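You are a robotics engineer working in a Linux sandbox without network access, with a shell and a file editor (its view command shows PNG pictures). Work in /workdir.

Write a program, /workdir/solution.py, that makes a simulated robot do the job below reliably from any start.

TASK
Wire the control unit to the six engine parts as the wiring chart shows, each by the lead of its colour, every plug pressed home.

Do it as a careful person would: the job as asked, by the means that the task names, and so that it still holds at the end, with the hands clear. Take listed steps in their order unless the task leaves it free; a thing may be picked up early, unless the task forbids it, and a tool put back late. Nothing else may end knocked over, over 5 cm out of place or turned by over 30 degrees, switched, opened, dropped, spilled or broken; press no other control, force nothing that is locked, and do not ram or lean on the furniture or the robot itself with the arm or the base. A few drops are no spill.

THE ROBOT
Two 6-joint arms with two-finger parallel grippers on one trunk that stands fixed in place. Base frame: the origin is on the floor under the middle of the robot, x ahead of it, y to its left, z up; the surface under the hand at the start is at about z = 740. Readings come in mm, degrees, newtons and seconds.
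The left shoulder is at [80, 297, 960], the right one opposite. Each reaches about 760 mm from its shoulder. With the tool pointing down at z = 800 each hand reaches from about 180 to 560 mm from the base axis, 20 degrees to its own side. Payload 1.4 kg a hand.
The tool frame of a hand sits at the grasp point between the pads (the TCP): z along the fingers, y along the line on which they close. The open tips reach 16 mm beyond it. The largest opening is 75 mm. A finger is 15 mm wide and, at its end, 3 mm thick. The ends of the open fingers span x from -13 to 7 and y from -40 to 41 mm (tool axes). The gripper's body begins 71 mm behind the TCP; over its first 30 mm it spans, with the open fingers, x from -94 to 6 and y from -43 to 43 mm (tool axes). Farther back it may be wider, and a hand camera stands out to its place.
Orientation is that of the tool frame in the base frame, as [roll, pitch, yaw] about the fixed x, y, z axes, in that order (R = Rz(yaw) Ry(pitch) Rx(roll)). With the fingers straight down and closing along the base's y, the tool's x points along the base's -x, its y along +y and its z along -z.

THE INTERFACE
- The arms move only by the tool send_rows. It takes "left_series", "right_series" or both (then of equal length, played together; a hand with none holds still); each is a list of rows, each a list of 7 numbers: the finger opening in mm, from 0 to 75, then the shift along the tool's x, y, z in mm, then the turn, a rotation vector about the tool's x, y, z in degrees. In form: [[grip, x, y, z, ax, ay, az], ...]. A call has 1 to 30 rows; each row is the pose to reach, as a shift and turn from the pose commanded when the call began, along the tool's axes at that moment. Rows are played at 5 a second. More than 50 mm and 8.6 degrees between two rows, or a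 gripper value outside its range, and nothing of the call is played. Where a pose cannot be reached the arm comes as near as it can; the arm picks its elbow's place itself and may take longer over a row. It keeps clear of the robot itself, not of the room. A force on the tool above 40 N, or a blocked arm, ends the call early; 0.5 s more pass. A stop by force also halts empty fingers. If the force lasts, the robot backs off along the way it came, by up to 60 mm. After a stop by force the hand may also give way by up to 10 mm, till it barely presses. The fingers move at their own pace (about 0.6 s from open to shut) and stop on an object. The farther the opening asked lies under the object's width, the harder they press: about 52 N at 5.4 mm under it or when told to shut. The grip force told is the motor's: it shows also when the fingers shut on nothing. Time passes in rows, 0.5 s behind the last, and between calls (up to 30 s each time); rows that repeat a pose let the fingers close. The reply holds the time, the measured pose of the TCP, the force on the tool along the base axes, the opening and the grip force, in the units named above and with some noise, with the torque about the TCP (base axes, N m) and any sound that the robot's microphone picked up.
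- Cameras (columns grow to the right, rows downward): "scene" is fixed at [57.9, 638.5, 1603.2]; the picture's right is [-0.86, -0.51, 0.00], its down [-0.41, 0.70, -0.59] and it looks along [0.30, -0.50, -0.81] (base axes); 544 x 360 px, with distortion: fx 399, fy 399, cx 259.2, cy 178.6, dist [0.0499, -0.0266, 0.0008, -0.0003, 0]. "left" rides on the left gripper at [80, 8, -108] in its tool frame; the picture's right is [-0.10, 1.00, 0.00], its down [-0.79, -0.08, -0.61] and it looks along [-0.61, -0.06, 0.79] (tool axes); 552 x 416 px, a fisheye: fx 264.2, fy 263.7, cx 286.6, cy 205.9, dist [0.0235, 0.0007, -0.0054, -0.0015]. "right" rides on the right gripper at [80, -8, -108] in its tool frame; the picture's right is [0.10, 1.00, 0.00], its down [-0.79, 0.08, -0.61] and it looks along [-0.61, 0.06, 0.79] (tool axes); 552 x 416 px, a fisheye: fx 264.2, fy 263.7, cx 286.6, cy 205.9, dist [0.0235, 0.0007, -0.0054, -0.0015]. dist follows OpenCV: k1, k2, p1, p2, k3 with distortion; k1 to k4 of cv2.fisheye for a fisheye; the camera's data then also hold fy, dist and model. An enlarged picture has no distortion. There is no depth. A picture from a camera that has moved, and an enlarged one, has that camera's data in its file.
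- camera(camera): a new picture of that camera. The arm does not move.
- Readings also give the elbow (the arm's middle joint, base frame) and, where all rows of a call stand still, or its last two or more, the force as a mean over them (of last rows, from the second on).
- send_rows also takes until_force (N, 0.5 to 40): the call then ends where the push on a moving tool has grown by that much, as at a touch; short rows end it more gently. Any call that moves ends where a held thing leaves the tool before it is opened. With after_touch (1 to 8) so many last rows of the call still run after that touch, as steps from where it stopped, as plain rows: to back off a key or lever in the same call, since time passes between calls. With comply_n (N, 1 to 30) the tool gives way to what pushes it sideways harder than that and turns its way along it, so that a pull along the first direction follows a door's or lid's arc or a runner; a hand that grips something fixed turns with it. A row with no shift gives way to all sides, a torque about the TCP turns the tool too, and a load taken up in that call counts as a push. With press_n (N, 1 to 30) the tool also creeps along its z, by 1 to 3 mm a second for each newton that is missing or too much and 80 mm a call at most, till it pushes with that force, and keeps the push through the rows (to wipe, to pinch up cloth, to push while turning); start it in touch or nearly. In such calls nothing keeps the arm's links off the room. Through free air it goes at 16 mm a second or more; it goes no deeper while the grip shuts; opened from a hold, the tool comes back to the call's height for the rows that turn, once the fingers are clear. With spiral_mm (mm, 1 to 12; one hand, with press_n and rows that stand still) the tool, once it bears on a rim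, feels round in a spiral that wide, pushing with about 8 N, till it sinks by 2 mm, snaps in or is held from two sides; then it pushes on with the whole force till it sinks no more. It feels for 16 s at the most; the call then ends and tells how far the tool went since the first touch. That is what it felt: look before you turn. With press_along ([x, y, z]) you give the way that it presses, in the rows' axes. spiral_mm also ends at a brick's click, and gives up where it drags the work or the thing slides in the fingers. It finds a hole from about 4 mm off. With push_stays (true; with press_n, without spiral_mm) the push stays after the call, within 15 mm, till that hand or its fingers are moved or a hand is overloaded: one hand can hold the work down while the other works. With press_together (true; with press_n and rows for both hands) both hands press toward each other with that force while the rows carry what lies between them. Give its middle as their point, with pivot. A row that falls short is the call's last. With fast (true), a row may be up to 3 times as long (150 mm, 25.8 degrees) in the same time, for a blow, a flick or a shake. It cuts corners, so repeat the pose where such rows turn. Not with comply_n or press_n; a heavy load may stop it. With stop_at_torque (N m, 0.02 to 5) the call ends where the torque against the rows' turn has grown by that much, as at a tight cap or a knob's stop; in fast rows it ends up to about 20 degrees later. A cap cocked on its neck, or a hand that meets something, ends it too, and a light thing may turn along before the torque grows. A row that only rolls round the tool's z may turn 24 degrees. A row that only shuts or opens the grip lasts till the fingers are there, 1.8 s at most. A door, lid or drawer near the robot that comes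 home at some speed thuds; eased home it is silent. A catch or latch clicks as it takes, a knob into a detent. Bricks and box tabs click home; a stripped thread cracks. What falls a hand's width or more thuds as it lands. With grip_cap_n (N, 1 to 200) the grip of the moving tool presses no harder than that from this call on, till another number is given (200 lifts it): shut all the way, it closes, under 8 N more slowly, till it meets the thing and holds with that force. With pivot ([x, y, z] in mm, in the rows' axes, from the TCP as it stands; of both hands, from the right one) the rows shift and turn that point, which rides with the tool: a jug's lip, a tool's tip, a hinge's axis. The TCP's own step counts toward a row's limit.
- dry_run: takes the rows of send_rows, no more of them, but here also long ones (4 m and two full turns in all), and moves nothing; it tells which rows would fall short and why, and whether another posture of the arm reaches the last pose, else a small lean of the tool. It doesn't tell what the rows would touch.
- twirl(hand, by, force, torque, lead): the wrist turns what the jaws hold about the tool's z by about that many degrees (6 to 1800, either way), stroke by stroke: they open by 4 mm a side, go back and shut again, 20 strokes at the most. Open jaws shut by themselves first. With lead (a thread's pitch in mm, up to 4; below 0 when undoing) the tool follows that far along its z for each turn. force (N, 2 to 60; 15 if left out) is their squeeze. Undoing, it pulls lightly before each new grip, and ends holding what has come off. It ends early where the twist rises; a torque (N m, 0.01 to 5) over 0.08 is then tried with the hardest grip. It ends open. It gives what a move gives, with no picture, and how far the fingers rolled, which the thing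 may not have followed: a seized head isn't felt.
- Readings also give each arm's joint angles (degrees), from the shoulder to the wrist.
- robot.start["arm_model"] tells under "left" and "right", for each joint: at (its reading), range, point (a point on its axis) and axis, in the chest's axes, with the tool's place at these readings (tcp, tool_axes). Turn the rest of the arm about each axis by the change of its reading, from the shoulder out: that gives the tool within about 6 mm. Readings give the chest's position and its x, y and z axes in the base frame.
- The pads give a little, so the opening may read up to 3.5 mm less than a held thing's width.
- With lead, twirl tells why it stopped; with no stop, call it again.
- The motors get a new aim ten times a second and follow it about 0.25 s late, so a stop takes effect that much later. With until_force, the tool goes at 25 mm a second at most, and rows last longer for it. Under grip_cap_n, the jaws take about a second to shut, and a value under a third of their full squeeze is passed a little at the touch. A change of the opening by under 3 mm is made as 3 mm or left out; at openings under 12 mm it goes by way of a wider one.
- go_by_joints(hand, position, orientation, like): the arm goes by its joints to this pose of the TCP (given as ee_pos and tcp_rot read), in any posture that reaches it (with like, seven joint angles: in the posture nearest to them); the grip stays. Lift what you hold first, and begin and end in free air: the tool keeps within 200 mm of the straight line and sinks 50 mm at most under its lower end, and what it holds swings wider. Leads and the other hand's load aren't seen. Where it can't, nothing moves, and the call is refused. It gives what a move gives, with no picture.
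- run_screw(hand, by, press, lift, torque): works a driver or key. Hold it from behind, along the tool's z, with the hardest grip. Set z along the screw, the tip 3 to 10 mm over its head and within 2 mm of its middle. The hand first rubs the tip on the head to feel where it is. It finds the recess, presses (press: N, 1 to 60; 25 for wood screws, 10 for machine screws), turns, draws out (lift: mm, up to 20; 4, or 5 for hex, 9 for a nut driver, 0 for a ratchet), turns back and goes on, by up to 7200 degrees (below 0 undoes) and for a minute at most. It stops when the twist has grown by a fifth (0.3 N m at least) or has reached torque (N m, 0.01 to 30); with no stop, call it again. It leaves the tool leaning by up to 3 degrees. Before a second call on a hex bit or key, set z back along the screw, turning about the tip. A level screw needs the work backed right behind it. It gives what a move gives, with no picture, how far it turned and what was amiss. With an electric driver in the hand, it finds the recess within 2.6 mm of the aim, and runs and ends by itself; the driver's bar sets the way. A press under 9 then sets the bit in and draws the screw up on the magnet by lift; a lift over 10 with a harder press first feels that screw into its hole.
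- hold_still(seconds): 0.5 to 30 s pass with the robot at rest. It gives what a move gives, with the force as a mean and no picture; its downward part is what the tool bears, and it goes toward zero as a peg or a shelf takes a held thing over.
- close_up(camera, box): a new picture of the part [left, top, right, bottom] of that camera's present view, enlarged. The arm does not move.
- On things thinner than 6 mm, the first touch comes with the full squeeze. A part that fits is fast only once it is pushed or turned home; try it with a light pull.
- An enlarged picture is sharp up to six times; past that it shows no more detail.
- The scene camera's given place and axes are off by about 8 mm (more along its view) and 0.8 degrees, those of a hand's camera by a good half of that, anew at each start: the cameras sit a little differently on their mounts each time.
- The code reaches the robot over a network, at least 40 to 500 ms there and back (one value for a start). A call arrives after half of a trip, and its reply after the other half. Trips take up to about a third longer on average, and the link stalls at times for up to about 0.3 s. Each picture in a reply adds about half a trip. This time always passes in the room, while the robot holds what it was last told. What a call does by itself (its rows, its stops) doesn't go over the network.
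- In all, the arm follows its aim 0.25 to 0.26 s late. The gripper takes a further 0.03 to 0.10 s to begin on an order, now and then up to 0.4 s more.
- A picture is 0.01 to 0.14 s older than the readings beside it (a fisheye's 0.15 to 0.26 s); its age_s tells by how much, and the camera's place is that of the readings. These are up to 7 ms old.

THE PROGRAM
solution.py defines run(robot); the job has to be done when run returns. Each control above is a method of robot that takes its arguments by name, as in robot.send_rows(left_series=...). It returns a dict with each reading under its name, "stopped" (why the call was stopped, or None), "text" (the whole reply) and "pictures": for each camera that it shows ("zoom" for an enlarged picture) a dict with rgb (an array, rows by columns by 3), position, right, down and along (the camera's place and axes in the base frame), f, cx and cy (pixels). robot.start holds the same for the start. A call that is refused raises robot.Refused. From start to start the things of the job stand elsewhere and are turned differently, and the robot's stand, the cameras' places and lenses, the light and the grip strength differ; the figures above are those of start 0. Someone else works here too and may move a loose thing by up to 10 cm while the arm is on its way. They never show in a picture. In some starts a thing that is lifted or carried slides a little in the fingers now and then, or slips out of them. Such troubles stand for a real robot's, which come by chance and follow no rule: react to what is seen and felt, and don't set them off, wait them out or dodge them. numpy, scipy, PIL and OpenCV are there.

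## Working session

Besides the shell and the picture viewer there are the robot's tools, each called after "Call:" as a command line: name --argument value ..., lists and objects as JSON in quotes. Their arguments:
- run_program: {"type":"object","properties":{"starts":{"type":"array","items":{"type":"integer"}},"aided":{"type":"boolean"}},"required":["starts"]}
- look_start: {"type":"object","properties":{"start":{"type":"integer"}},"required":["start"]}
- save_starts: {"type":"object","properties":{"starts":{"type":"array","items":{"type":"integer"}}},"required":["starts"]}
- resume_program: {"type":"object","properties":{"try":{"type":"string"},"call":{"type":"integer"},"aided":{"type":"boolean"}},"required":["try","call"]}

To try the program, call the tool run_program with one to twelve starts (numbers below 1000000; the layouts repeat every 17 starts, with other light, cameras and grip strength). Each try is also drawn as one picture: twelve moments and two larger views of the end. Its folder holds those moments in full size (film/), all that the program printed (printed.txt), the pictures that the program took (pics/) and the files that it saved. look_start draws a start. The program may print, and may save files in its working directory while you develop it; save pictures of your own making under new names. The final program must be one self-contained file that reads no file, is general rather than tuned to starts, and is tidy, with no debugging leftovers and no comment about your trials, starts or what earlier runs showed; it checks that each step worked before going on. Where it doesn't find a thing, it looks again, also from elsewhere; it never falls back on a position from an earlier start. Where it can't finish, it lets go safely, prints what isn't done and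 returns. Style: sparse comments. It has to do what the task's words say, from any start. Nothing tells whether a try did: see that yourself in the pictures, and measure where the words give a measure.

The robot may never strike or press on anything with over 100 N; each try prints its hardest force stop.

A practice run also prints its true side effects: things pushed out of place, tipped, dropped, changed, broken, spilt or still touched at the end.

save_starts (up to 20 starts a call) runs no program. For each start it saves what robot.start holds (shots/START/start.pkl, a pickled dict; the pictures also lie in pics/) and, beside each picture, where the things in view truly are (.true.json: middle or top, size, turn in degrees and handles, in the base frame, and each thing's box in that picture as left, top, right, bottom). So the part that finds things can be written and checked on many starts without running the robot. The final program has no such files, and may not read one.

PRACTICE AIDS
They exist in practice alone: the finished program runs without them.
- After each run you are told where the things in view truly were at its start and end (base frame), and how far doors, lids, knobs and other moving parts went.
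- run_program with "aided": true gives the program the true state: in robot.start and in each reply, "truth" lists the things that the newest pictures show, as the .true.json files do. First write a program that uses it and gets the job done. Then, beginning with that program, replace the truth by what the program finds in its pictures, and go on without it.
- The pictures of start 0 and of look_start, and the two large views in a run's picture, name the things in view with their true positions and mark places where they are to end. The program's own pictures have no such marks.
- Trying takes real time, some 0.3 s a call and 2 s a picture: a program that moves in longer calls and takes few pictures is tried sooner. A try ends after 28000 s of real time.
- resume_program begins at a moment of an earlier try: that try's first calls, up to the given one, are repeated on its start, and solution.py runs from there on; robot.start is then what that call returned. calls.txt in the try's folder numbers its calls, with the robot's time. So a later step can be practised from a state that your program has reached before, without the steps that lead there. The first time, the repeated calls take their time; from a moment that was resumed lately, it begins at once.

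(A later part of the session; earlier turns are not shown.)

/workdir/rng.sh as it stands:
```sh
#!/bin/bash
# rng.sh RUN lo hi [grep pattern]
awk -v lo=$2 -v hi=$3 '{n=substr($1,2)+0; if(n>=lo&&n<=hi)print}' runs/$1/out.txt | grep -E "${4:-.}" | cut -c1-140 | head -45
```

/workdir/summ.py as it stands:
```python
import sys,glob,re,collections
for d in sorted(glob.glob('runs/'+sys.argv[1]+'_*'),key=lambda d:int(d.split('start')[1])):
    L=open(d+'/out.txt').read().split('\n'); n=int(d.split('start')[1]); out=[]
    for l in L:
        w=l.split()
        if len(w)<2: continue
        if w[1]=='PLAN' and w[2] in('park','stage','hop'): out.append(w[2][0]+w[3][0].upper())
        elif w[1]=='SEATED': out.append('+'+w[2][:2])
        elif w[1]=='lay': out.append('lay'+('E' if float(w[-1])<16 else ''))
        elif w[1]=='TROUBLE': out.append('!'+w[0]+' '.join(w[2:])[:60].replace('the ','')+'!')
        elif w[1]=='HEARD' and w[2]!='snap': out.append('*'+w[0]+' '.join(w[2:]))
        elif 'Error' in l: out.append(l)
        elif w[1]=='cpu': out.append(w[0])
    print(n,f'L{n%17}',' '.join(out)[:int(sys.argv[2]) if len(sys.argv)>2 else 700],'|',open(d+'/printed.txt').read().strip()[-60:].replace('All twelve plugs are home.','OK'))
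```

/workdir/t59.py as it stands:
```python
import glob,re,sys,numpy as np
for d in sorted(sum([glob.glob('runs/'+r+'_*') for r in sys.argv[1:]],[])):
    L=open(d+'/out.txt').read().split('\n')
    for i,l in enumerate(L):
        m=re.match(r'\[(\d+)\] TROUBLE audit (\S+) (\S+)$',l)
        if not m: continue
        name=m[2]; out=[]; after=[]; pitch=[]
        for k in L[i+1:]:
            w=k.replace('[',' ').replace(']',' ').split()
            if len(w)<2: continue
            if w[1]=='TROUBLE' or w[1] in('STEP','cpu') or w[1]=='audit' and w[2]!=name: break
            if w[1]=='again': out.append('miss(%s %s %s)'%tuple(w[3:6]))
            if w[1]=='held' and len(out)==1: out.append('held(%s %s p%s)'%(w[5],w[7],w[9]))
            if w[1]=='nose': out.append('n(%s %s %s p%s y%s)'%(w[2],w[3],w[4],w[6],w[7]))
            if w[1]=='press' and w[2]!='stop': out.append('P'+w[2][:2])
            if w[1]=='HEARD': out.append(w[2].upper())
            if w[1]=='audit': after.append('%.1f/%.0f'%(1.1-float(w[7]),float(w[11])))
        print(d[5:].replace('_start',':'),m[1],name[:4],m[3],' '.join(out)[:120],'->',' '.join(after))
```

Call:
run_program --starts '[221,229,234,235,237,232,223,231,230,236,228,222]'

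```text
start 221: the program ran to its end; ended at 1640 s after 1003 calls; force stops 3, the hardest at 41 N; side effects: none; picture: runs/049_start221/film.png
truly, at the start (base frame, mm): blue lead middle [372.0, -159.0, 743.0]; blue plug middle [356.0, -31.0, 747.0], turned -3.0 degrees; blue plug middle [402.0, -33.0, 747.0], turned -3.0 degrees; red lead middle [444.0, 46.0, 743.0]; red plug middle [372.0, 155.0, 747.0], turned 23.0 degrees; red plug middle [414.0, 173.0, 747.0], turned 23.0 degrees; yellow lead middle [289.0, -153.0, 743.0]; yellow plug middle [265.0, -25.0, 747.0], turned 0.0 degrees; yellow plug middle [311.0, -25.0, 747.0], turned 0.0 degrees; green lead middle [248.0, 459.0, 743.0]; green plug middle [246.0, 329.0, 747.0], turned -171.0 degrees; green plug middle [291.0, 336.0, 747.0], turned -171.0 degrees; orange lead middle [279.0, 235.0, 743.0]; orange plug middle [258.0, 128.0, 747.0], turned 170.0 degrees; orange plug middle [304.0, 120.0, 747.0], turned 170.0 degrees; white lead middle [377.0, 429.0, 743.0]
truly, at the end (base frame, mm): blue lead middle [379.0, 334.0, 774.0]; blue plug middle [479.0, 406.0, 788.0], turned -90.0 degrees; blue plug middle [479.0, 240.0, 788.0], turned -90.0 degrees; red lead middle [380.0, 352.0, 766.0]; red plug middle [479.0, 502.0, 788.0], turned -90.0 degrees; red plug middle [479.0, 200.0, 788.0], turned -90.0 degrees; yellow lead middle [361.0, 62.0, 765.0]; yellow plug middle [479.0, 160.0, 788.0], turned -90.0 degrees; yellow plug middle [479.0, -36.0, 788.0], turned -90.0 degrees; green lead middle [362.0, 220.0, 763.0]; green plug middle [479.0, 120.0, 788.0], turned -90.0 degrees; green plug middle [479.0, 316.0, 788.0], turned -90.0 degrees; orange lead middle [380.0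, -75.0, 773.0]; orange plug middle [479.0, -222.0, 788.0], turned -90.0 degrees; orange plug middle [479.0, 80.0, 788.0], turned -89.0 degrees; white lead middle [358.0, -40.0, 767.0]
Trying again: the left arm stopped short: stopped in row 1 (left hand): the force on the tool passed its limit at 40 N (the readings are from after the stop); the commanded pose is now the measured one.
Pressing the plug in socket PEDAL again.
Pressing the plug in socket PEDAL again.
All twelve plugs are home.

start 229: the program ran to its end; ended at 4002 s after 2124 calls; force stops 0; side effects: none; picture: runs/049_start229/film.png
truly, at the start (base frame, mm): blue lead middle [406.0, -219.0, 743.0]; blue plug middle [414.0, -89.0, 747.0], turned -14.0 degrees; blue plug middle [459.0, -100.0, 747.0], turned -14.0 degrees; red lead middle [338.0, 121.0, 743.0]; red plug middle [374.0, 246.0, 747.0], turned -25.0 degrees; red plug middle [416.0, 225.0, 747.0], turned -27.0 degrees; yellow lead middle [269.0, -250.0, 743.0]; yellow plug middle [256.0, -121.0, 747.0], turned -5.0 degrees; yellow plug middle [302.0, -124.0, 747.0], turned -5.0 degrees; green lead middle [230.0, 474.0, 743.0]; green plug middle [244.0, 344.0, 747.0], turned -164.0 degrees; green plug middle [288.0, 357.0, 747.0], turned -164.0 degrees; orange lead middle [334.0, 134.0, 743.0]; orange plug middle [262.0, 27.0, 747.0], turned 160.0 degrees; orange plug middle [304.0, 6.0, 747.0], turned 156.0 degrees; white lead middle [465.0, 481.0, 743.0]
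truly, at the end (base frame, mm): blue lead middle [359.0, 320.0, 764.0]; blue plug middle [479.0, 406.0, 788.0], turned -90.0 degrees; blue plug middle [479.0, 240.0, 788.0], turned -90.0 degrees; red lead middle [380.0, 352.0, 766.0]; red plug middle [479.0, 200.0, 788.0], turned 90.0 degrees; red plug middle [479.0, 502.0, 788.0], turned 90.0 degrees; yellow lead middle [361.0, 65.0, 764.0]; yellow plug middle [479.0, 160.0, 788.0], turned -90.0 degrees; yellow plug middle [478.0, -35.0, 788.0], turned -93.0 degrees; green lead middle [378.0, 219.0, 767.0]; green plug middle [479.0, 316.0, 788.0], turned -90.0 degrees; green plug middle [479.0, 120.0, 788.0], turned -90.0 degrees; orange lead middle [381.0, -77.0, 770.0]; orange plug middle [479.0, -222.0, 788.0], turned -91.0 degrees; orange plug middle [479.0, 80.0, 788.0], turned -90.0 degrees; white lead middle [441.0, -5.0, 794.0]
Trying again: the left arm stopped short: stopped in row 5 (left hand): the held thing left the tool; the commanded pose is now the measured one.
Heard a thud; checking the plugs.
Heard a pop; checking the plugs.
No plug is home in socket COIL.
No plug is home in socket COIL.
Heard a pop; checking the plugs.
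No plug is home in socket 6.
Trying again: the white plug is no longer there.
Trying again: the right arm stopped short: out of reach.
Trying again: the right arm stopped short: out of reach.
While freeing the hand: the right arm stopped short: out of reach.
Taking the plug out of socket 6 to start its lead afresh.
Trying again: no way to move the white lead.
Trying again: the right arm stopped short: out of reach.
Trying again: the right arm stopped short: out of reach.
Trying again: the right arm stopped short: out of reach.
Taking the plug out of socket 6 to start its lead afresh.
Trying again: no way to move the white lead.
Trying again: the right arm stopped short: out of reach.
Trying again: the right arm stopped short: out of reach.
Trying again: the right arm stopped short: out of reach.
Taking the plug out of socket 6 to start its lead afresh.
Trying again: no way to move the white lead.
Trying again: no way to move the white lead.
Trying again: no way to move the white lead.
Trying again: the white plug is not held squarely.
Trying again: the white plug is not held squarely.
Pressing the plug in socket 6 again.
Pressing the plug in socket 5 again.
All twelve plugs are home.

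start 234: the program ran to its end; ended at 2196 s after 1134 calls; force stops 0; side effects: none; picture: runs/049_start234/film.png
truly, at the start (base frame, mm): blue lead middle [450.0, -157.0, 743.0]; blue plug middle [403.0, -36.0, 747.0], turned 11.0 degrees; blue plug middle [448.0, -27.0, 747.0], turned 11.0 degrees; red lead middle [508.0, 73.0, 743.0]; red plug middle [459.0, 193.0, 747.0], turned 12.0 degrees; red plug middle [504.0, 203.0, 747.0], turned 12.0 degrees; yellow lead middle [313.0, -121.0, 743.0]; yellow plug middle [299.0, 8.0, 747.0], turned -4.0 degrees; yellow plug middle [345.0, 5.0, 747.0], turned -4.0 degrees; green lead middle [270.0, 525.0, 743.0]; green plug middle [290.0, 397.0, 747.0], turned -161.0 degrees; green plug middle [334.0, 412.0, 747.0], turned -161.0 degrees; orange lead middle [330.0, 321.0, 743.0]; orange plug middle [306.0, 222.0, 747.0], turned 173.0 degrees; orange plug middle [352.0, 216.0, 747.0], turned 173.0 degrees; white lead middle [520.0, 485.0, 743.0]
truly, at the end (base frame, mm): blue lead middle [409.0, 380.0, 764.0]; blue plug middle [529.0, 456.0, 788.0], turned -90.0 degrees; blue plug middle [529.0, 290.0, 788.0], turned -90.0 degrees; red lead middle [504.0, 384.0, 765.0]; red plug middle [529.0, 250.0, 788.0], turned -90.0 degrees; red plug middle [529.0, 552.0, 788.0], turned -90.0 degrees; yellow lead middle [412.0, 112.0, 764.0]; yellow plug middle [529.0, 210.0, 788.0], turned -90.0 degrees; yellow plug middle [529.0, 14.0, 788.0], turned -90.0 degrees; green lead middle [412.0, 268.0, 765.0]; green plug middle [529.0, 170.0, 788.0], turned -90.0 degrees; green plug middle [529.0, 366.0, 788.0], turned -90.0 degrees; orange lead middle [447.0, -22.0, 778.0]; orange plug middle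 [529.0, 130.0, 788.0], turned -90.0 degrees; orange plug middle [529.0, -172.0, 788.0], turned -90.0 degrees; white lead middle [455.0, 54.0, 782.0]
Trying again: the fingers do not get down beside the white plug.
All twelve plugs are home.

start 235: the program ran to its end; ended at 1568 s after 973 calls; force stops 0; side effects: none; picture: runs/049_start235/film.png
truly, at the start (base frame, mm): blue lead middle [414.0, -264.0, 743.0]; blue plug middle [438.0, -136.0, 747.0], turned -20.0 degrees; blue plug middle [481.0, -152.0, 747.0], turned -20.0 degrees; red lead middle [457.0, 75.0, 743.0]; red plug middle [436.0, 203.0, 747.0], turned -1.0 degrees; red plug middle [482.0, 203.0, 747.0], turned -1.0 degrees; yellow lead middle [315.0, -166.0, 743.0]; yellow plug middle [320.0, -37.0, 747.0], turned -12.0 degrees; yellow plug middle [365.0, -46.0, 747.0], turned -12.0 degrees; green lead middle [239.0, 488.0, 743.0]; green plug middle [231.0, 358.0, 747.0], turned -173.0 degrees; green plug middle [277.0, 364.0, 747.0], turned -173.0 degrees; orange lead middle [293.0, 182.0, 743.0]; orange plug middle [234.0, 66.0, 747.0], turned 163.0 degrees; orange plug middle [278.0, 53.0, 747.0], turned 163.0 degrees; white lead middle [434.0, 409.0, 743.0]
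truly, at the end (base frame, mm): blue lead middle [380.0, 337.0, 773.0]; blue plug middle [479.0, 406.0, 788.0], turned -90.0 degrees; blue plug middle [479.0, 240.0, 788.0], turned -90.0 degrees; red lead middle [381.0, 351.0, 765.0]; red plug middle [479.0, 502.0, 788.0], turned -90.0 degrees; red plug middle [479.0, 200.0, 788.0], turned -90.0 degrees; yellow lead middle [361.0, 62.0, 764.0]; yellow plug middle [479.0, 160.0, 788.0], turned -90.0 degrees; yellow plug middle [479.0, -36.0, 787.0], turned -90.0 degrees; green lead middle [362.0, 219.0, 764.0]; green plug middle [479.0, 120.0, 788.0], turned -90.0 degrees; green plug middle [479.0, 316.0, 788.0], turned -90.0 degrees; orange lead middle [378.0, -73.0, 772.0]; orange plug middle [479.0, 80.0, 788.0], turned 91.0 degrees; orange plug middle [479.0, -222.0, 787.0], turned 90.0 degrees; white lead middle [371.0, -38.0, 768.0]
Trying again: the blue plug does not go into socket 1.
Pressing the plug in socket 2 again.
Pressing the plug in socket THROTTLE again.
All twelve plugs are home.

start 237: the program ran to its end; ended at 1480 s after 895 calls; force stops 0; side effects: none; picture: runs/049_start237/film.png
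truly, at the start (base frame, mm): blue lead middle [394.0, -216.0, 743.0]; blue plug middle [346.0, -94.0, 747.0], turned 11.0 degrees; blue plug middle [392.0, -86.0, 747.0], turned 11.0 degrees; red lead middle [348.0, 79.0, 743.0]; red plug middle [321.0, 208.0, 747.0], turned -3.0 degrees; red plug middle [367.0, 206.0, 747.0], turned -3.0 degrees; yellow lead middle [315.0, -152.0, 743.0]; yellow plug middle [276.0, -30.0, 747.0], turned 12.0 degrees; yellow plug middle [321.0, -20.0, 747.0], turned 12.0 degrees; green lead middle [258.0, 471.0, 743.0]; green plug middle [258.0, 341.0, 747.0], turned -170.0 degrees; green plug middle [303.0, 349.0, 747.0], turned -170.0 degrees; orange lead middle [278.0, 186.0, 743.0]; orange plug middle [240.0, 64.0, 747.0], turned 168.0 degrees; orange plug middle [285.0, 54.0, 747.0], turned 168.0 degrees; white lead middle [462.0, 447.0, 743.0]
truly, at the end (base frame, mm): blue lead middle [358.0, 321.0, 764.0]; blue plug middle [479.0, 406.0, 788.0], turned -90.0 degrees; blue plug middle [479.0, 240.0, 788.0], turned -90.0 degrees; red lead middle [380.0, 348.0, 765.0]; red plug middle [479.0, 502.0, 788.0], turned -90.0 degrees; red plug middle [479.0, 200.0, 788.0], turned -90.0 degrees; yellow lead middle [362.0, 58.0, 766.0]; yellow plug middle [479.0, -36.0, 788.0], turned 90.0 degrees; yellow plug middle [479.0, 160.0, 788.0], turned 90.0 degrees; green lead middle [379.0, 220.0, 767.0]; green plug middle [479.0, 316.0, 788.0], turned -90.0 degrees; green plug middle [479.0, 120.0, 788.0], turned -90.0 degrees; orange lead middle [392.0, -72.0, 774.0]; orange plug middle [479.0, 79.0, 788.0], turned -89.0 degrees; orange plug middle [479.0, -222.0, 787.0], turned -90.0 degrees; white lead middle [372.0, -35.0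, 767.0]
All twelve plugs are home.

start 232: the program ran to its end; ended at 1930 s after 964 calls; force stops 0; side effects: none; picture: runs/049_start232/film.png
truly, at the start (base frame, mm): blue lead middle [486.0, -127.0, 781.0]; blue plug middle [438.0, -32.0, 747.0], turned 29.0 degrees; blue plug middle [478.0, -10.0, 747.0], turned 29.0 degrees; red lead middle [387.0, -37.0, 743.0]; red plug middle [397.0, 93.0, 747.0], turned -14.0 degrees; red plug middle [442.0, 81.0, 747.0], turned -14.0 degrees; yellow lead middle [332.0, -221.0, 743.0]; yellow plug middle [259.0, -113.0, 747.0], turned 24.0 degrees; yellow plug middle [301.0, -94.0, 747.0], turned 24.0 degrees; green lead middle [313.0, 415.0, 743.0]; green plug middle [252.0, 300.0, 747.0], turned 162.0 degrees; green plug middle [296.0, 286.0, 747.0], turned 162.0 degrees; orange lead middle [270.0, 162.0, 743.0]; orange plug middle [263.0, 32.0, 747.0], turned -173.0 degrees; orange plug middle [308.0, 38.0, 747.0], turned -173.0 degrees; white lead middle [467.0, 362.0, 769.0]
truly, at the end (base frame, mm): blue lead middle [371.0, 288.0, 786.0]; blue plug middle [479.0, 190.0, 788.0], turned -90.0 degrees; blue plug middle [479.0, 356.0, 788.0], turned -90.0 degrees; red lead middle [380.0, 300.0, 765.0]; red plug middle [479.0, 452.0, 788.0], turned -90.0 degrees; red plug middle [479.0, 150.0, 788.0], turned -90.0 degrees; yellow lead middle [361.0, 12.0, 765.0]; yellow plug middle [479.0, 110.0, 788.0], turned -90.0 degrees; yellow plug middle [479.0, -86.0, 788.0], turned -90.0 degrees; green lead middle [362.0, 169.0, 763.0]; green plug middle [479.0, 70.0, 788.0], turned -90.0 degrees; green plug middle [479.0, 266.0, 788.0], turned -90.0 degrees; orange lead middle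 [389.0, -120.0, 776.0]; orange plug middle [479.0, -272.0, 788.0], turned 90.0 degrees; orange plug middle [479.0, 30.0, 788.0], turned 90.0 degrees; white lead middle [361.0, -76.0, 764.0]
Trying again: the blue plug does not go into socket 1.
All twelve plugs are home.

start 223: the program ran to its end; ended at 2116 s after 1122 calls; force stops 0; side effects: none; picture: runs/049_start223/film.png
truly, at the start (base frame, mm): blue lead middle [473.0, -142.0, 772.0]; blue plug middle [431.0, -33.0, 747.0], turned 13.0 degrees; blue plug middle [475.0, -21.0, 747.0], turned 14.0 degrees; red lead middle [400.0, 77.0, 743.0]; red plug middle [325.0, 183.0, 747.0], turned 25.0 degrees; red plug middle [367.0, 203.0, 747.0], turned 25.0 degrees; yellow lead middle [369.0, -155.0, 743.0]; yellow plug middle [326.0, -32.0, 747.0], turned 9.0 degrees; yellow plug middle [372.0, -25.0, 747.0], turned 9.0 degrees; green lead middle [294.0, 451.0, 743.0]; green plug middle [255.0, 327.0, 747.0], turned 173.0 degrees; green plug middle [301.0, 321.0, 747.0], turned 173.0 degrees; orange lead middle [219.0, 244.0, 743.0]; orange plug middle [230.0, 114.0, 747.0], turned -165.0 degrees; orange plug middle [274.0, 126.0, 747.0], turned -165.0 degrees; white lead middle [463.0, 422.0, 743.0]
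truly, at the end (base frame, mm): blue lead middle [371.0, 325.0, 786.0]; blue plug middle [479.0, 240.0, 788.0], turned -90.0 degrees; blue plug middle [479.0, 406.0, 788.0], turned -90.0 degrees; red lead middle [392.0, 357.0, 773.0]; red plug middle [479.0, 502.0, 788.0], turned -89.0 degrees; red plug middle [479.0, 200.0, 788.0], turned -90.0 degrees; yellow lead middle [362.0, 63.0, 764.0]; yellow plug middle [479.0, 160.0, 788.0], turned -90.0 degrees; yellow plug middle [479.0, -36.0, 788.0], turned -90.0 degrees; green lead middle [379.0, 219.0, 766.0]; green plug middle [479.0, 316.0, 788.0], turned -90.0 degrees; green plug middle [479.0, 120.0, 788.0], turned -90.0 degrees; orange lead middle [420.0, -51.0, 785.0]; orange plug middle [479.0, -221.0, 788.0], turned -92.0 degrees; orange plug middle [479.0, 80.0, 788.0], turned -89.0 degrees; white lead middle [358.0, -45.0, 765.0]
Trying again: the blue plug does not go into socket AIR.
Trying again: the green plug does not sit in the fingers.
Trying again: the green plug does not sit in the fingers.
Trying again: the green plug does not sit in the fingers.
All twelve plugs are home.

start 231: the program ran to its end; ended at 1621 s after 1004 calls; force stops 0; side effects: none; picture: runs/049_start231/film.png
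truly, at the start (base frame, mm): blue lead middle [377.0, -283.0, 746.0]; blue plug middle [414.0, -159.0, 751.0], turned -26.0 degrees; blue plug middle [444.0, -173.0, 747.0], turned -22.0 degrees; red lead middle [407.0, -4.0, 764.0]; red plug middle [399.0, 106.0, 747.0], turned -30.0 degrees; red plug middle [439.0, 83.0, 747.0], turned -30.0 degrees; yellow lead middle [397.0, -202.0, 743.0]; yellow plug middle [375.0, -74.0, 747.0], turned -4.0 degrees; yellow plug middle [422.0, -75.0, 747.0], turned -1.0 degrees; green lead middle [390.0, 431.0, 743.0]; green plug middle [319.0, 322.0, 747.0], turned 157.0 degrees; green plug middle [361.0, 304.0, 747.0], turned 157.0 degrees; orange lead middle [363.0, 136.0, 743.0]; orange plug middle [304.0, 20.0, 747.0], turned 163.0 degrees; orange plug middle [348.0, 7.0, 747.0], turned 163.0 degrees; white lead middle [478.0, 424.0, 743.0]
truly, at the end (base frame, mm): blue lead middle [420.0, 277.0, 779.0]; blue plug middle [529.0, 356.0, 788.0], turned 90.0 degrees; blue plug middle [529.0, 190.0, 788.0], turned -90.0 degrees; red lead middle [439.0, 292.0, 776.0]; red plug middle [529.0, 452.0, 788.0], turned -89.0 degrees; red plug middle [529.0, 150.0, 788.0], turned -90.0 degrees; yellow lead middle [411.0, 12.0, 768.0]; yellow plug middle [529.0, -86.0, 788.0], turned 90.0 degrees; yellow plug middle [529.0, 110.0, 788.0], turned 90.0 degrees; green lead middle [411.0, 170.0, 768.0]; green plug middle [529.0, 70.0, 788.0], turned -90.0 degrees; green plug middle [528.0, 266.0, 789.0], turned -89.0 degrees; orange lead middle [428.0, -122.0, 777.0]; orange plug middle [529.0, 30.0, 788.0], turned 90.0 degrees; orange plug middle [529.0, -272.0, 788.0], turned 90.0 degrees; white lead middle [408.0, -89.0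, 768.0]
All twelve plugs are home.

start 230: the program ran to its end; ended at 1926 s after 1028 calls; force stops 0; side effects: none; picture: runs/049_start230/film.png
truly, at the start (base frame, mm): blue lead middle [471.0, -254.0, 743.0]; blue plug middle [436.0, -134.0, 747.0], turned 16.0 degrees; blue plug middle [481.0, -122.0, 747.0], turned 16.0 degrees; red lead middle [450.0, 15.0, 743.0]; red plug middle [386.0, 126.0, 747.0], turned 24.0 degrees; red plug middle [428.0, 145.0, 747.0], turned 24.0 degrees; yellow lead middle [264.0, -300.0, 743.0]; yellow plug middle [248.0, -171.0, 747.0], turned -3.0 degrees; yellow plug middle [294.0, -174.0, 747.0], turned -3.0 degrees; green lead middle [294.0, 395.0, 744.0]; green plug middle [235.0, 292.0, 747.0], turned 169.0 degrees; green plug middle [277.0, 256.0, 747.0], turned 169.0 degrees; orange lead middle [345.0, 19.0, 743.0]; orange plug middle [287.0, -95.0, 747.0], turned 160.0 degrees; orange plug middle [330.0, -111.0, 747.0], turned 160.0 degrees; white lead middle [357.0, 398.0, 744.0]
truly, at the end (base frame, mm): blue lead middle [384.0, 242.0, 770.0]; blue plug middle [479.0, 306.0, 788.0], turned -90.0 degrees; blue plug middle [479.0, 140.0, 788.0], turned -90.0 degrees; red lead middle [430.0, 250.0, 771.0]; red plug middle [479.0, 100.0, 788.0], turned 90.0 degrees; red plug middle [479.0, 402.0, 788.0], turned 90.0 degrees; yellow lead middle [361.0, -38.0, 765.0]; yellow plug middle [479.0, 60.0, 788.0], turned -90.0 degrees; yellow plug middle [479.0, -136.0, 788.0], turned -90.0 degrees; green lead middle [363.0, 119.0, 763.0]; green plug middle [479.0, 20.0, 788.0], turned -91.0 degrees; green plug middle [479.0, 216.0, 788.0], turned -90.0 degrees; orange lead middle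 [378.0, -170.0, 772.0]; orange plug middle [479.0, -322.0, 788.0], turned -90.0 degrees; orange plug middle [479.0, -20.0, 788.0], turned -89.0 degrees; white lead middle [358.0, -141.0, 765.0]
Trying again: the fingers did not get the green cable alone.
Trying again: the red plug is not held squarely.
Pressing the plug in socket PEDAL again.
All twelve plugs are home.

start 236: the program ran to its end; ended at 1683 s after 1047 calls; force stops 1, the hardest at 40 N; side effects: none; picture: runs/049_start236/film.png
truly, at the start (base frame, mm): blue lead middle [421.0, -282.0, 744.0]; blue plug middle [407.0, -153.0, 747.0], turned 0.0 degrees; blue plug middle [452.0, -156.0, 747.0], turned -6.0 degrees; red lead middle [476.0, -15.0, 743.0]; red plug middle [456.0, 113.0, 747.0], turned -2.0 degrees; red plug middle [501.0, 112.0, 747.0], turned -1.0 degrees; yellow lead middle [355.0, -272.0, 744.0]; yellow plug middle [290.0, -162.0, 747.0], turned 22.0 degrees; yellow plug middle [326.0, -146.0, 747.0], turned 19.0 degrees; green lead middle [365.0, 377.0, 743.0]; green plug middle [310.0, 259.0, 747.0], turned 165.0 degrees; green plug middle [354.0, 247.0, 747.0], turned 164.0 degrees; orange lead middle [405.0, 110.0, 743.0]; orange plug middle [317.0, 14.0, 747.0], turned 148.0 degrees; orange plug middle [357.0, -11.0, 747.0], turned 148.0 degrees; white lead middle [435.0, 402.0, 744.0]
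truly, at the end (base frame, mm): blue lead middle [409.0, 278.0, 768.0]; blue plug middle [529.0, 190.0, 788.0], turned 90.0 degrees; blue plug middle [529.0, 356.0, 788.0], turned 90.0 degrees; red lead middle [430.0, 299.0, 766.0]; red plug middle [529.0, 452.0, 788.0], turned -90.0 degrees; red plug middle [529.0, 150.0, 788.0], turned -90.0 degrees; yellow lead middle [430.0, 13.0, 770.0]; yellow plug middle [529.0, 110.0, 788.0], turned 91.0 degrees; yellow plug middle [529.0, -86.0, 788.0], turned 90.0 degrees; green lead middle [411.0, 170.0, 766.0]; green plug middle [529.0, 70.0, 788.0], turned -90.0 degrees; green plug middle [529.0, 266.0, 788.0], turned -90.0 degrees; orange lead middle [436.0, -121.0, 775.0]; orange plug middle [529.0, 30.0, 788.0], turned -90.0 degrees; orange plug middle [529.0, -272.0, 788.0], turned -90.0 degrees; white lead middle [409.0, -78.0, 768.0]
Trying again: the fingers did not get the red cable alone.
Trying again: the left arm stopped short: stopped in row 1 (left hand): the force on the tool passed its limit at 40 N (the readings are from after the stop); the commanded pose is now the measured one.
All twelve plugs are home.

start 228: the program ran to its end; ended at 1599 s after 935 calls; force stops 0; side effects: none; picture: runs/049_start228/film.png
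truly, at the start (base frame, mm): blue lead middle [467.0, -323.0, 743.0]; blue plug middle [417.0, -205.0, 747.0], turned 17.0 degrees; blue plug middle [461.0, -192.0, 747.0], turned 17.0 degrees; red lead middle [405.0, 38.0, 743.0]; red plug middle [392.0, 167.0, 747.0], turned -4.0 degrees; red plug middle [438.0, 164.0, 747.0], turned -4.0 degrees; yellow lead middle [362.0, -194.0, 743.0]; yellow plug middle [277.0, -98.0, 747.0], turned 36.0 degrees; yellow plug middle [314.0, -71.0, 747.0], turned 36.0 degrees; green lead middle [284.0, 453.0, 746.0]; green plug middle [221.0, 334.0, 747.0], turned 163.0 degrees; green plug middle [276.0, 326.0, 747.0], turned 164.0 degrees; orange lead middle [282.0, 198.0, 743.0]; orange plug middle [251.0, 83.0, 747.0], turned 163.0 degrees; orange plug middle [295.0, 70.0, 747.0], turned 163.0 degrees; white lead middle [280.0, 410.0, 743.0]
truly, at the end (base frame, mm): blue lead middle [370.0, 268.0, 775.0]; blue plug middle [479.0, 356.0, 788.0], turned 90.0 degrees; blue plug middle [479.0, 190.0, 788.0], turned -90.0 degrees; red lead middle [377.0, 293.0, 782.0]; red plug middle [479.0, 451.0, 788.0], turned -88.0 degrees; red plug middle [479.0, 150.0, 788.0], turned -89.0 degrees; yellow lead middle [362.0, 15.0, 765.0]; yellow plug middle [479.0, 110.0, 788.0], turned -90.0 degrees; yellow plug middle [479.0, -86.0, 788.0], turned -90.0 degrees; green lead middle [361.0, 172.0, 767.0]; green plug middle [479.0, 70.0, 788.0], turned -90.0 degrees; green plug middle [479.0, 266.0, 788.0], turned -90.0 degrees; orange lead middle [377.0, -124.0, 770.0]; orange plug middle [479.0, -272.0, 788.0], turned -90.0 degrees; orange plug middle [479.0, 30.0, 788.0], turned -89.0 degrees; white lead middle [358.0, -87.0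, 764.0]
All twelve plugs are home.

start 222: the program ran to its end; ended at 1708 s after 990 calls; force stops 0; side effects: none; picture: runs/049_start222/film.png
truly, at the start (base frame, mm): blue lead middle [426.0, -221.0, 743.0]; blue plug middle [454.0, -94.0, 747.0], turned -23.0 degrees; blue plug middle [497.0, -112.0, 747.0], turned -23.0 degrees; red lead middle [497.0, 116.0, 743.0]; red plug middle [442.0, 234.0, 747.0], turned 15.0 degrees; red plug middle [486.0, 246.0, 747.0], turned 15.0 degrees; yellow lead middle [295.0, -236.0, 743.0]; yellow plug middle [320.0, -108.0, 747.0], turned -22.0 degrees; yellow plug middle [363.0, -125.0, 747.0], turned -22.0 degrees; green lead middle [410.0, 472.0, 745.0]; green plug middle [323.0, 376.0, 747.0], turned 147.0 degrees; green plug middle [360.0, 352.0, 748.0], turned 146.0 degrees; orange lead middle [247.0, 114.0, 741.0]; orange plug middle [287.0, -10.0, 747.0], turned -152.0 degrees; orange plug middle [327.0, 11.0, 747.0], turned -152.0 degrees; white lead middle [379.0, 466.0, 744.0]
truly, at the end (base frame, mm): blue lead middle [409.0, 322.0, 764.0]; blue plug middle [529.0, 406.0, 788.0], turned -90.0 degrees; blue plug middle [529.0, 240.0, 788.0], turned -90.0 degrees; red lead middle [453.0, 359.0, 776.0]; red plug middle [529.0, 502.0, 788.0], turned -89.0 degrees; red plug middle [529.0, 200.0, 788.0], turned 90.0 degrees; yellow lead middle [411.0, 62.0, 764.0]; yellow plug middle [529.0, 160.0, 787.0], turned -90.0 degrees; yellow plug middle [529.0, -36.0, 788.0], turned -90.0 degrees; green lead middle [411.0, 219.0, 763.0]; green plug middle [529.0, 120.0, 787.0], turned -90.0 degrees; green plug middle [529.0, 316.0, 787.0], turned -90.0 degrees; orange lead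 middle [432.0, -74.0, 770.0]; orange plug middle [529.0, 80.0, 788.0], turned 91.0 degrees; orange plug middle [529.0, -221.0, 788.0], turned 88.0 degrees; white lead middle [408.0, -36.0, 765.0]
All twelve plugs are home.
```

```bash
cd /workdir; python3 summ.py 049 1500 | grep -A1 "^229\|^221\|^223\|^235" | cut -c1-1600; python3 t59.py 049; for r in 229:CRANK 231:OXYGEN 228:PEDAL 223:THROTTLE 222:THROTTLE 229:COIL 229:6; do echo $r; grep "audit ${r#*:} " runs/049_start${r%:*}/out.txt | tail -3 | cut -c1-110; done
```

```text
221 L0 hO pO pW sR +2 ![209]left arm stopped short: stopped in row 1 (left hand): th! +PE sB +1 +AI hW pW sG +OX +4 sY +CR +3 sW +CO +6 sO +TH +5 ![944]audit PEDAL 0.91! ![962]audit PEDAL 1.03! [1003] | g the plug in socket PEDAL again.
OK
--
223 L2 pW pB pO hO sR +PE +2 pO hB sB +1 ![441]blue plug does not go into socket AIR! lay +AI hW pW sG ![610]green plug does not sit in fingers! lay ![638]green plug does not sit in fingers! lay ![666]green plug does not sit in fingers! lay +4 +OX sY +CR +3 sW +CO ![934]draw [-47.63 -27.5 5. ]! +6 sO +TH +5 [1122] | plug does not sit in the fingers.
OK
--
229 L8 hO *[58]thud ![58]left arm stopped short: stopped in row 5 (left hand): th! hO pO pW sR +2 +PE sB +AI +1 hW pW sG +4 +OX sY +CR +3 sW +6 +CO sO +TH ![907]draw [-47.63 27.5 5. ]! *[926]pop +5 ![955]audit: not home COIL None! ![1004]audit: not home COIL None! sW *[1046]pop ![1063]audit: not home 6 None! +6 ![1128]white plug is no longer there! sW sW sW sW ![1289]right arm stopped short: out of reach! ![1307]right arm stopped short: out of reach! ![1309]in recover right arm stopped short: out of reach! ![1320]unplug 6! *[1324]pop lay ![1347]no way to move white lead! +6 sW sW ![1472]right arm stopped short: out of reach! ![1490]right arm stopped short: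 out of reach! ![1504]right arm stopped short: out of reach! sW sW ![1580]unplug 6! *[1584]pop lay ![1606]no way to move white lead! +6 sW ![1688]right arm stopped short: out of reach! ![1707]right arm stopped short: out of reach! ![1721]right arm stopped short: out of reach! sW sW sW ![1829]unplug 6! *[1834]pop lay ![1856]no way to move white lead! ![1871]no way to move white lead! ![1887]no way to move white lead! +CO sW ![1975]white plug is not held squarely! ![1993]white plug is not held squarely! +6 ![2048]audit 6 0.99! ![2069]audit 5 1.42! [2124] | ssing the plug in socket 5 again.
OK
--
235 L14 hO pO pW sR +2 +PE sB ![289]blue plug does not go into socket 1! lay +1 +AI hW pW sG +OX +4 sY +CR +3 sW +CO +6 sO +TH +5 ![877]audit 2 0.77! ![908]audit THROTTLE 0.82! [973] | he plug in socket THROTTLE again.
OK
049:221 944 PEDA 0.91 miss(0.39 -0.3 0.37) held(7.49 -2.08 p-4.64) n(13.23 -0.61 0.04 p-3.64 y-0.08) P22 -> 1.1/1 1.0/1 1.0/0
049:221 962 PEDA 1.03 miss(-0.42 0.32 -0.19) held(7.4 -0.43 p-1.85) n(12.17 0.14 -0.08 p-0.77 y-0.24) P28 -> -0.3/0
049:229 2048 6 0.99 miss(-2.69 2.02 -0.27) held(11.28 -3.16 p-7.23) n(13.93 1.32 -0.31 p-6.42 y0.09) P22 -> -0.4/0
049:229 2069 5 1.42 miss(0.86 0.12 -0.66) held(6.61 -1.46 p-4.39) n(12.61 -0.05 0.03 p-3.73 y1.69) P22 -> -0.4/1
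049:230 987 PEDA 0.83 miss(1.01 -0.49 0.38) held(5.09 0.03 p1.97) n(12.33 -0.13 -0.54 p3.19 y-0.88) P22 -> -0.1/1
049:235 877 2 0.77 miss(1.17 0.1 -1.04) held(4.94 -0.82 p-4.86) n(12.53 -0.36 0.06 p-3.61 y-0.8) P22 -> -0.3/0
049:235 908 THRO 0.82 miss(0.31 -0.96 0.11) held(2.53 -0.63 p-0.79) n(10.17 -0.2 0.46 p0.44 y-0.67) P22 -> 0.2/0
229:CRANK
[1055] audit CRANK left 0.75 0.65 0.81 [ 0.82 -0.09 -0.74  1.76  0.12 -2.44]
[2040] audit CRANK right 0.72 0.67 0.92 [ 0.41  1.1  -0.11 -1.74  0.02 -3.91]
[2104] audit CRANK left 0.74 0.35 0.59 [ 0.75  0.03 -0.53  0.96  0.72 -3.42]
231:OXYGEN
[998] audit OXYGEN left 0.72 0.65 0.73 [ 0.84 -0.96  0.4   0.67  4.28  1.39]
228:PEDAL
[933] audit PEDAL left 0.76 0.62 0.61 [ 0.56 -0.38  0.07 -0.01  0.77  2.24]
223:THROTTLE
[1097] audit THROTTLE right 0.75 0.68 0.61 [ 0.94  0.46 -0.01  0.84  1.79 -1.74]
222:THROTTLE
[965] audit THROTTLE right 0.77 0.63 0.57 [ 0.64  0.27 -0.08  0.84  0.98 -1.87]
229:COIL
[1004] audit COIL left 0.81 -0.12 0.17 [ 3.54 -0.01  0.04 -0.01 -0.01  0.02]
[2038] audit COIL right 0.75 0.63 0.99 [ 1.3   0.75 -0.57 -2.02  0.34 -0.33]
[2102] audit COIL left 0.76 0.43 0.71 [ 0.99 -0.39 -0.34  0.29  0.35 -0.47]
229:6
[2048] TROUBLE audit 6 0.99
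[2062] audit 6 left 0.92 0.34 0.6 [ 1.46 -0.21 -0.27 -1.16  0.43 -0.13]
[2106] audit 6 left 0.9 0.37 0.61 [ 1.45 -0.2  -0.28 -1.23  0.27 -0.05]
```

```bash
cd /workdir && ./rng.sh 049_start229 880 1345 "PLAN\|TROUBLE\|HEARD\|lag\|SEATED\|best\|grip\|pinch\|legs white\|down" | cut -c1-150 | head -90; python3 maps.py 049_start229 850 900 1005 1030 1110 1125 1140 1160 1230 1275
```

```text
Traceback (most recent call last):
  File "/workdir/maps.py", line 18, in <module>
    job,gen,rb=at(d); calls=rb.calls
               ~~^^^
  File "/workdir/maps.py", line 7, in at
    rb=Replay(d); job=Job(rb); S=pickle.load(open(rb.d+'/states.pkl','rb')); k=max(k for k in S if k<=n); _restore(job,S[k]); rb.i=k
  File "/workdir/dev.py", line 26, in __init__
    def __init__(s,d,stop=None): s.d,s.start,s.calls=load(d); s.i=0; s.stop=stop or len(s.calls)
                                                     ~~~~^^^
  File "/workdir/dev.py", line 20, in load
    d=glob.glob(f'/workdir/runs/{d}')[0]; return (d,*_load(d))
      ~~~~~~~~~~~~~~~~~~~~~~~~~~~~~~~^^^
IndexError: list index out of range
```

View /workdir/v/m.png

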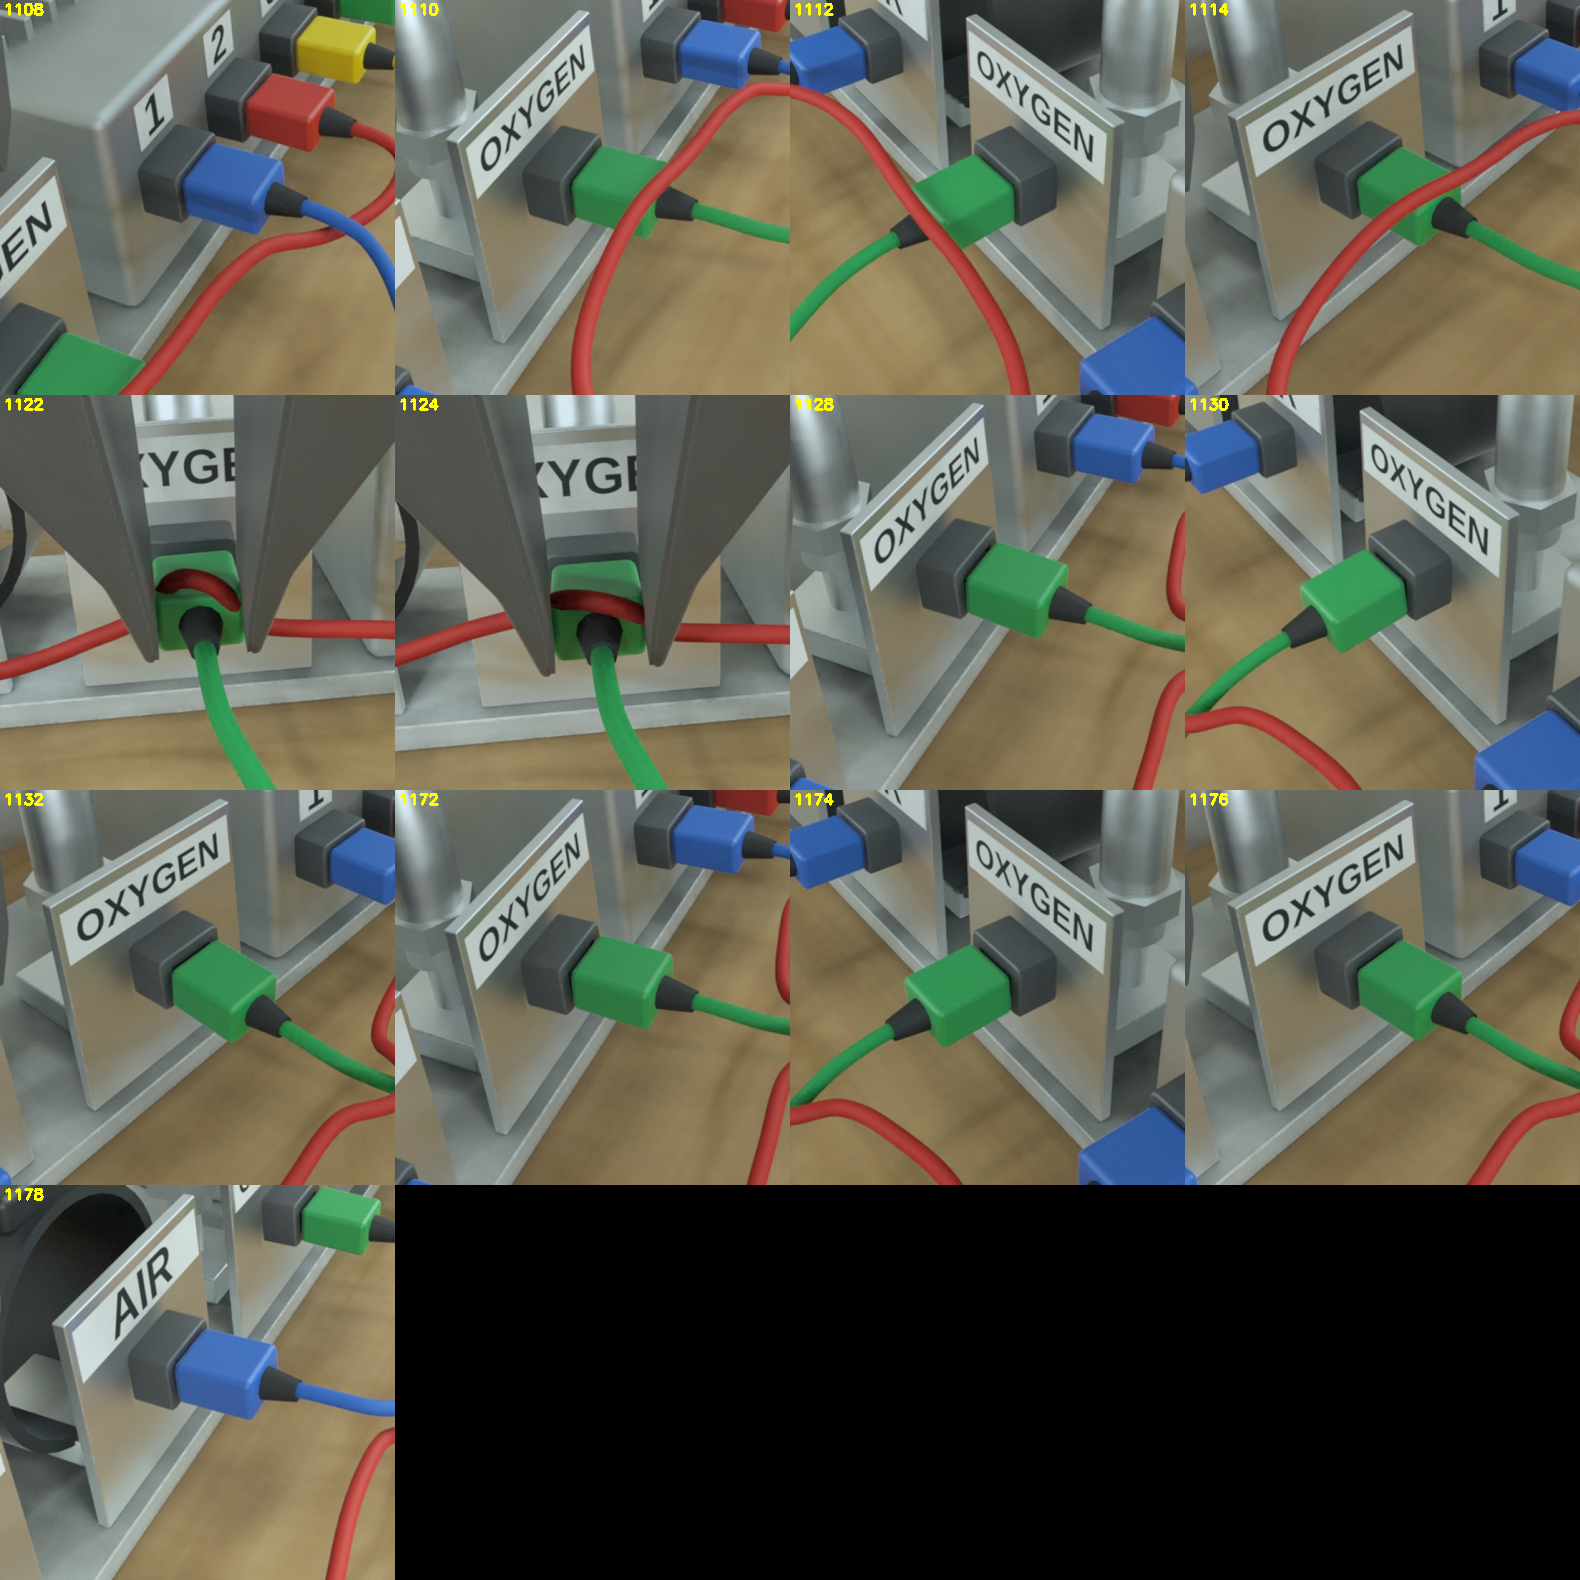

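```bash
cd /workdir; ls; cat rng.sh; sed -n 1,40p maps.py; ls runs | tail -15
```

```text
__pycache__
at.sh
ba.pkl
build.sh
colours.pkl
dev.py
edit1.py
edit2.py
edit3.py
edit4.py
edit5.py
exp
final.sh
flat.pkl
ins.py
key.sh
last.sh
lint.py
maps.py
mkstates.py
mont.py
old
pics
pics.py
resume.txt
rng.sh
runs
shots
sim.py
solution.py
src
start0
summ.py
t1.py
t10.py
t11.py
t12.py
t13.py
t14.py
t15.py
t16.py
t17.py
t18.py
t19.py
t2.py
t20.py
t21.py
t22.py
t23.py
t24.py
t25.py
t26.py
t27.py
t28.py
t29.py
t3.py
t30.py
t31.py
t32.py
t33.py
t34.py
t35.py
t36.py
t37.py
t38.py
t39.py
t4.py
t40.py
t41.py
t42.py
t43.py
t44.py
t45.py
t46.py
t5.py
t50.py
t51.py
t52.py
t53.py
t54.py
t55.py
t56.py
t57.py
t58.py
t59.py
t6.py
t60.py
t61.py
t7.py
t8.py
t9.py
v
x1.py
x2.py
x3.py
x4.py
x5.py
x6.py
#!/bin/bash
# rng.sh RUN lo hi [grep pattern]
awk -v lo=$2 -v hi=$3 '{n=substr($1,2)+0; if(n>=lo&&n<=hi)print}' runs/$1/out.txt | grep -E "${4:-.}" | cut -c1-140 | head -45
"""maps.py RUN lo hi: every survey (wide pictures in a row of overviews) as a picture strip"""
from dev import *
import copy
_z=open('/workdir/src/z_dev.py').read(); exec(_z[_z.index('_ARM ='):_z.index('class Recorder')])
def at(d,n=10**9):
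    """job in the saved state at or before call n, and a generator of views"""
    rb=Replay(d); job=Job(rb); S=pickle.load(open(rb.d+'/states.pkl','rb')); k=max(k for k in S if k<=n); _restore(job,S[k]); rb.i=k
    def gen(want):
        for i,(n,kw,r) in enumerate(rb.calls):
            if n in('camera','close_up'):
                if i in want: yield i,View(picture(rb.d,i,rb.calls)[1],job.arms[kw['camera']=='right'])
            elif 'left_width' in r:
                for a in job.arms: a.read(r)
    return job,gen,rb
if __name__=='__main__':
  ims=[]
  for d,lo,hi in zip(*[iter(sys.argv[1:])]*3):
    job,gen,rb=at(d); calls=rb.calls
    idx=[i for i,c in enumerate(calls) if c[0]=='camera' and max(int(lo),26)<=i<=int(hi) and c[1]['camera']!='scene']
    rgb=None; last=-9
    def flush():
        if rgb is not None:
            o=np.clip(rgb,0,255).astype(np.uint8)[28:205,20:660,::-1][::-1,::-1].copy(); o=cv2.resize(o,None,fx=1.2,fy=1.2); cv2.putText(o,f'{d[-2:]} {last}',(3,14),0,.5,(0,255,255),1); ims.append(o)
    for i,v in gen(idx):
        if v.arm.pose[2,3]<930 or v.width<60: continue
        if i-last>4: flush(); rgb=np.zeros((*CELLS.shape[:2],3),np.float32); rng=np.full(CELLS.shape[:2],700.)
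        last=i
        P=apply(inv(v.pose)@job.room.bench,np.dstack([CELLS,np.full(CELLS.shape[:2],-44.7)])); ok=norm(P)<rng; ok[ok]=v.sees(P[ok],4.)
        rgb[ok]=sample(v.rgb,v.project(P))[ok]; rng[ok]=norm(P)[ok]
    flush()
  mont(ims,'v/m.png',2,rot=False)
046_start219
047_start214
048_start164
049_start221
049_start222
049_start223
049_start228
049_start229
049_start230
049_start231
049_start232
049_start234
049_start235
049_start236
049_start237
```

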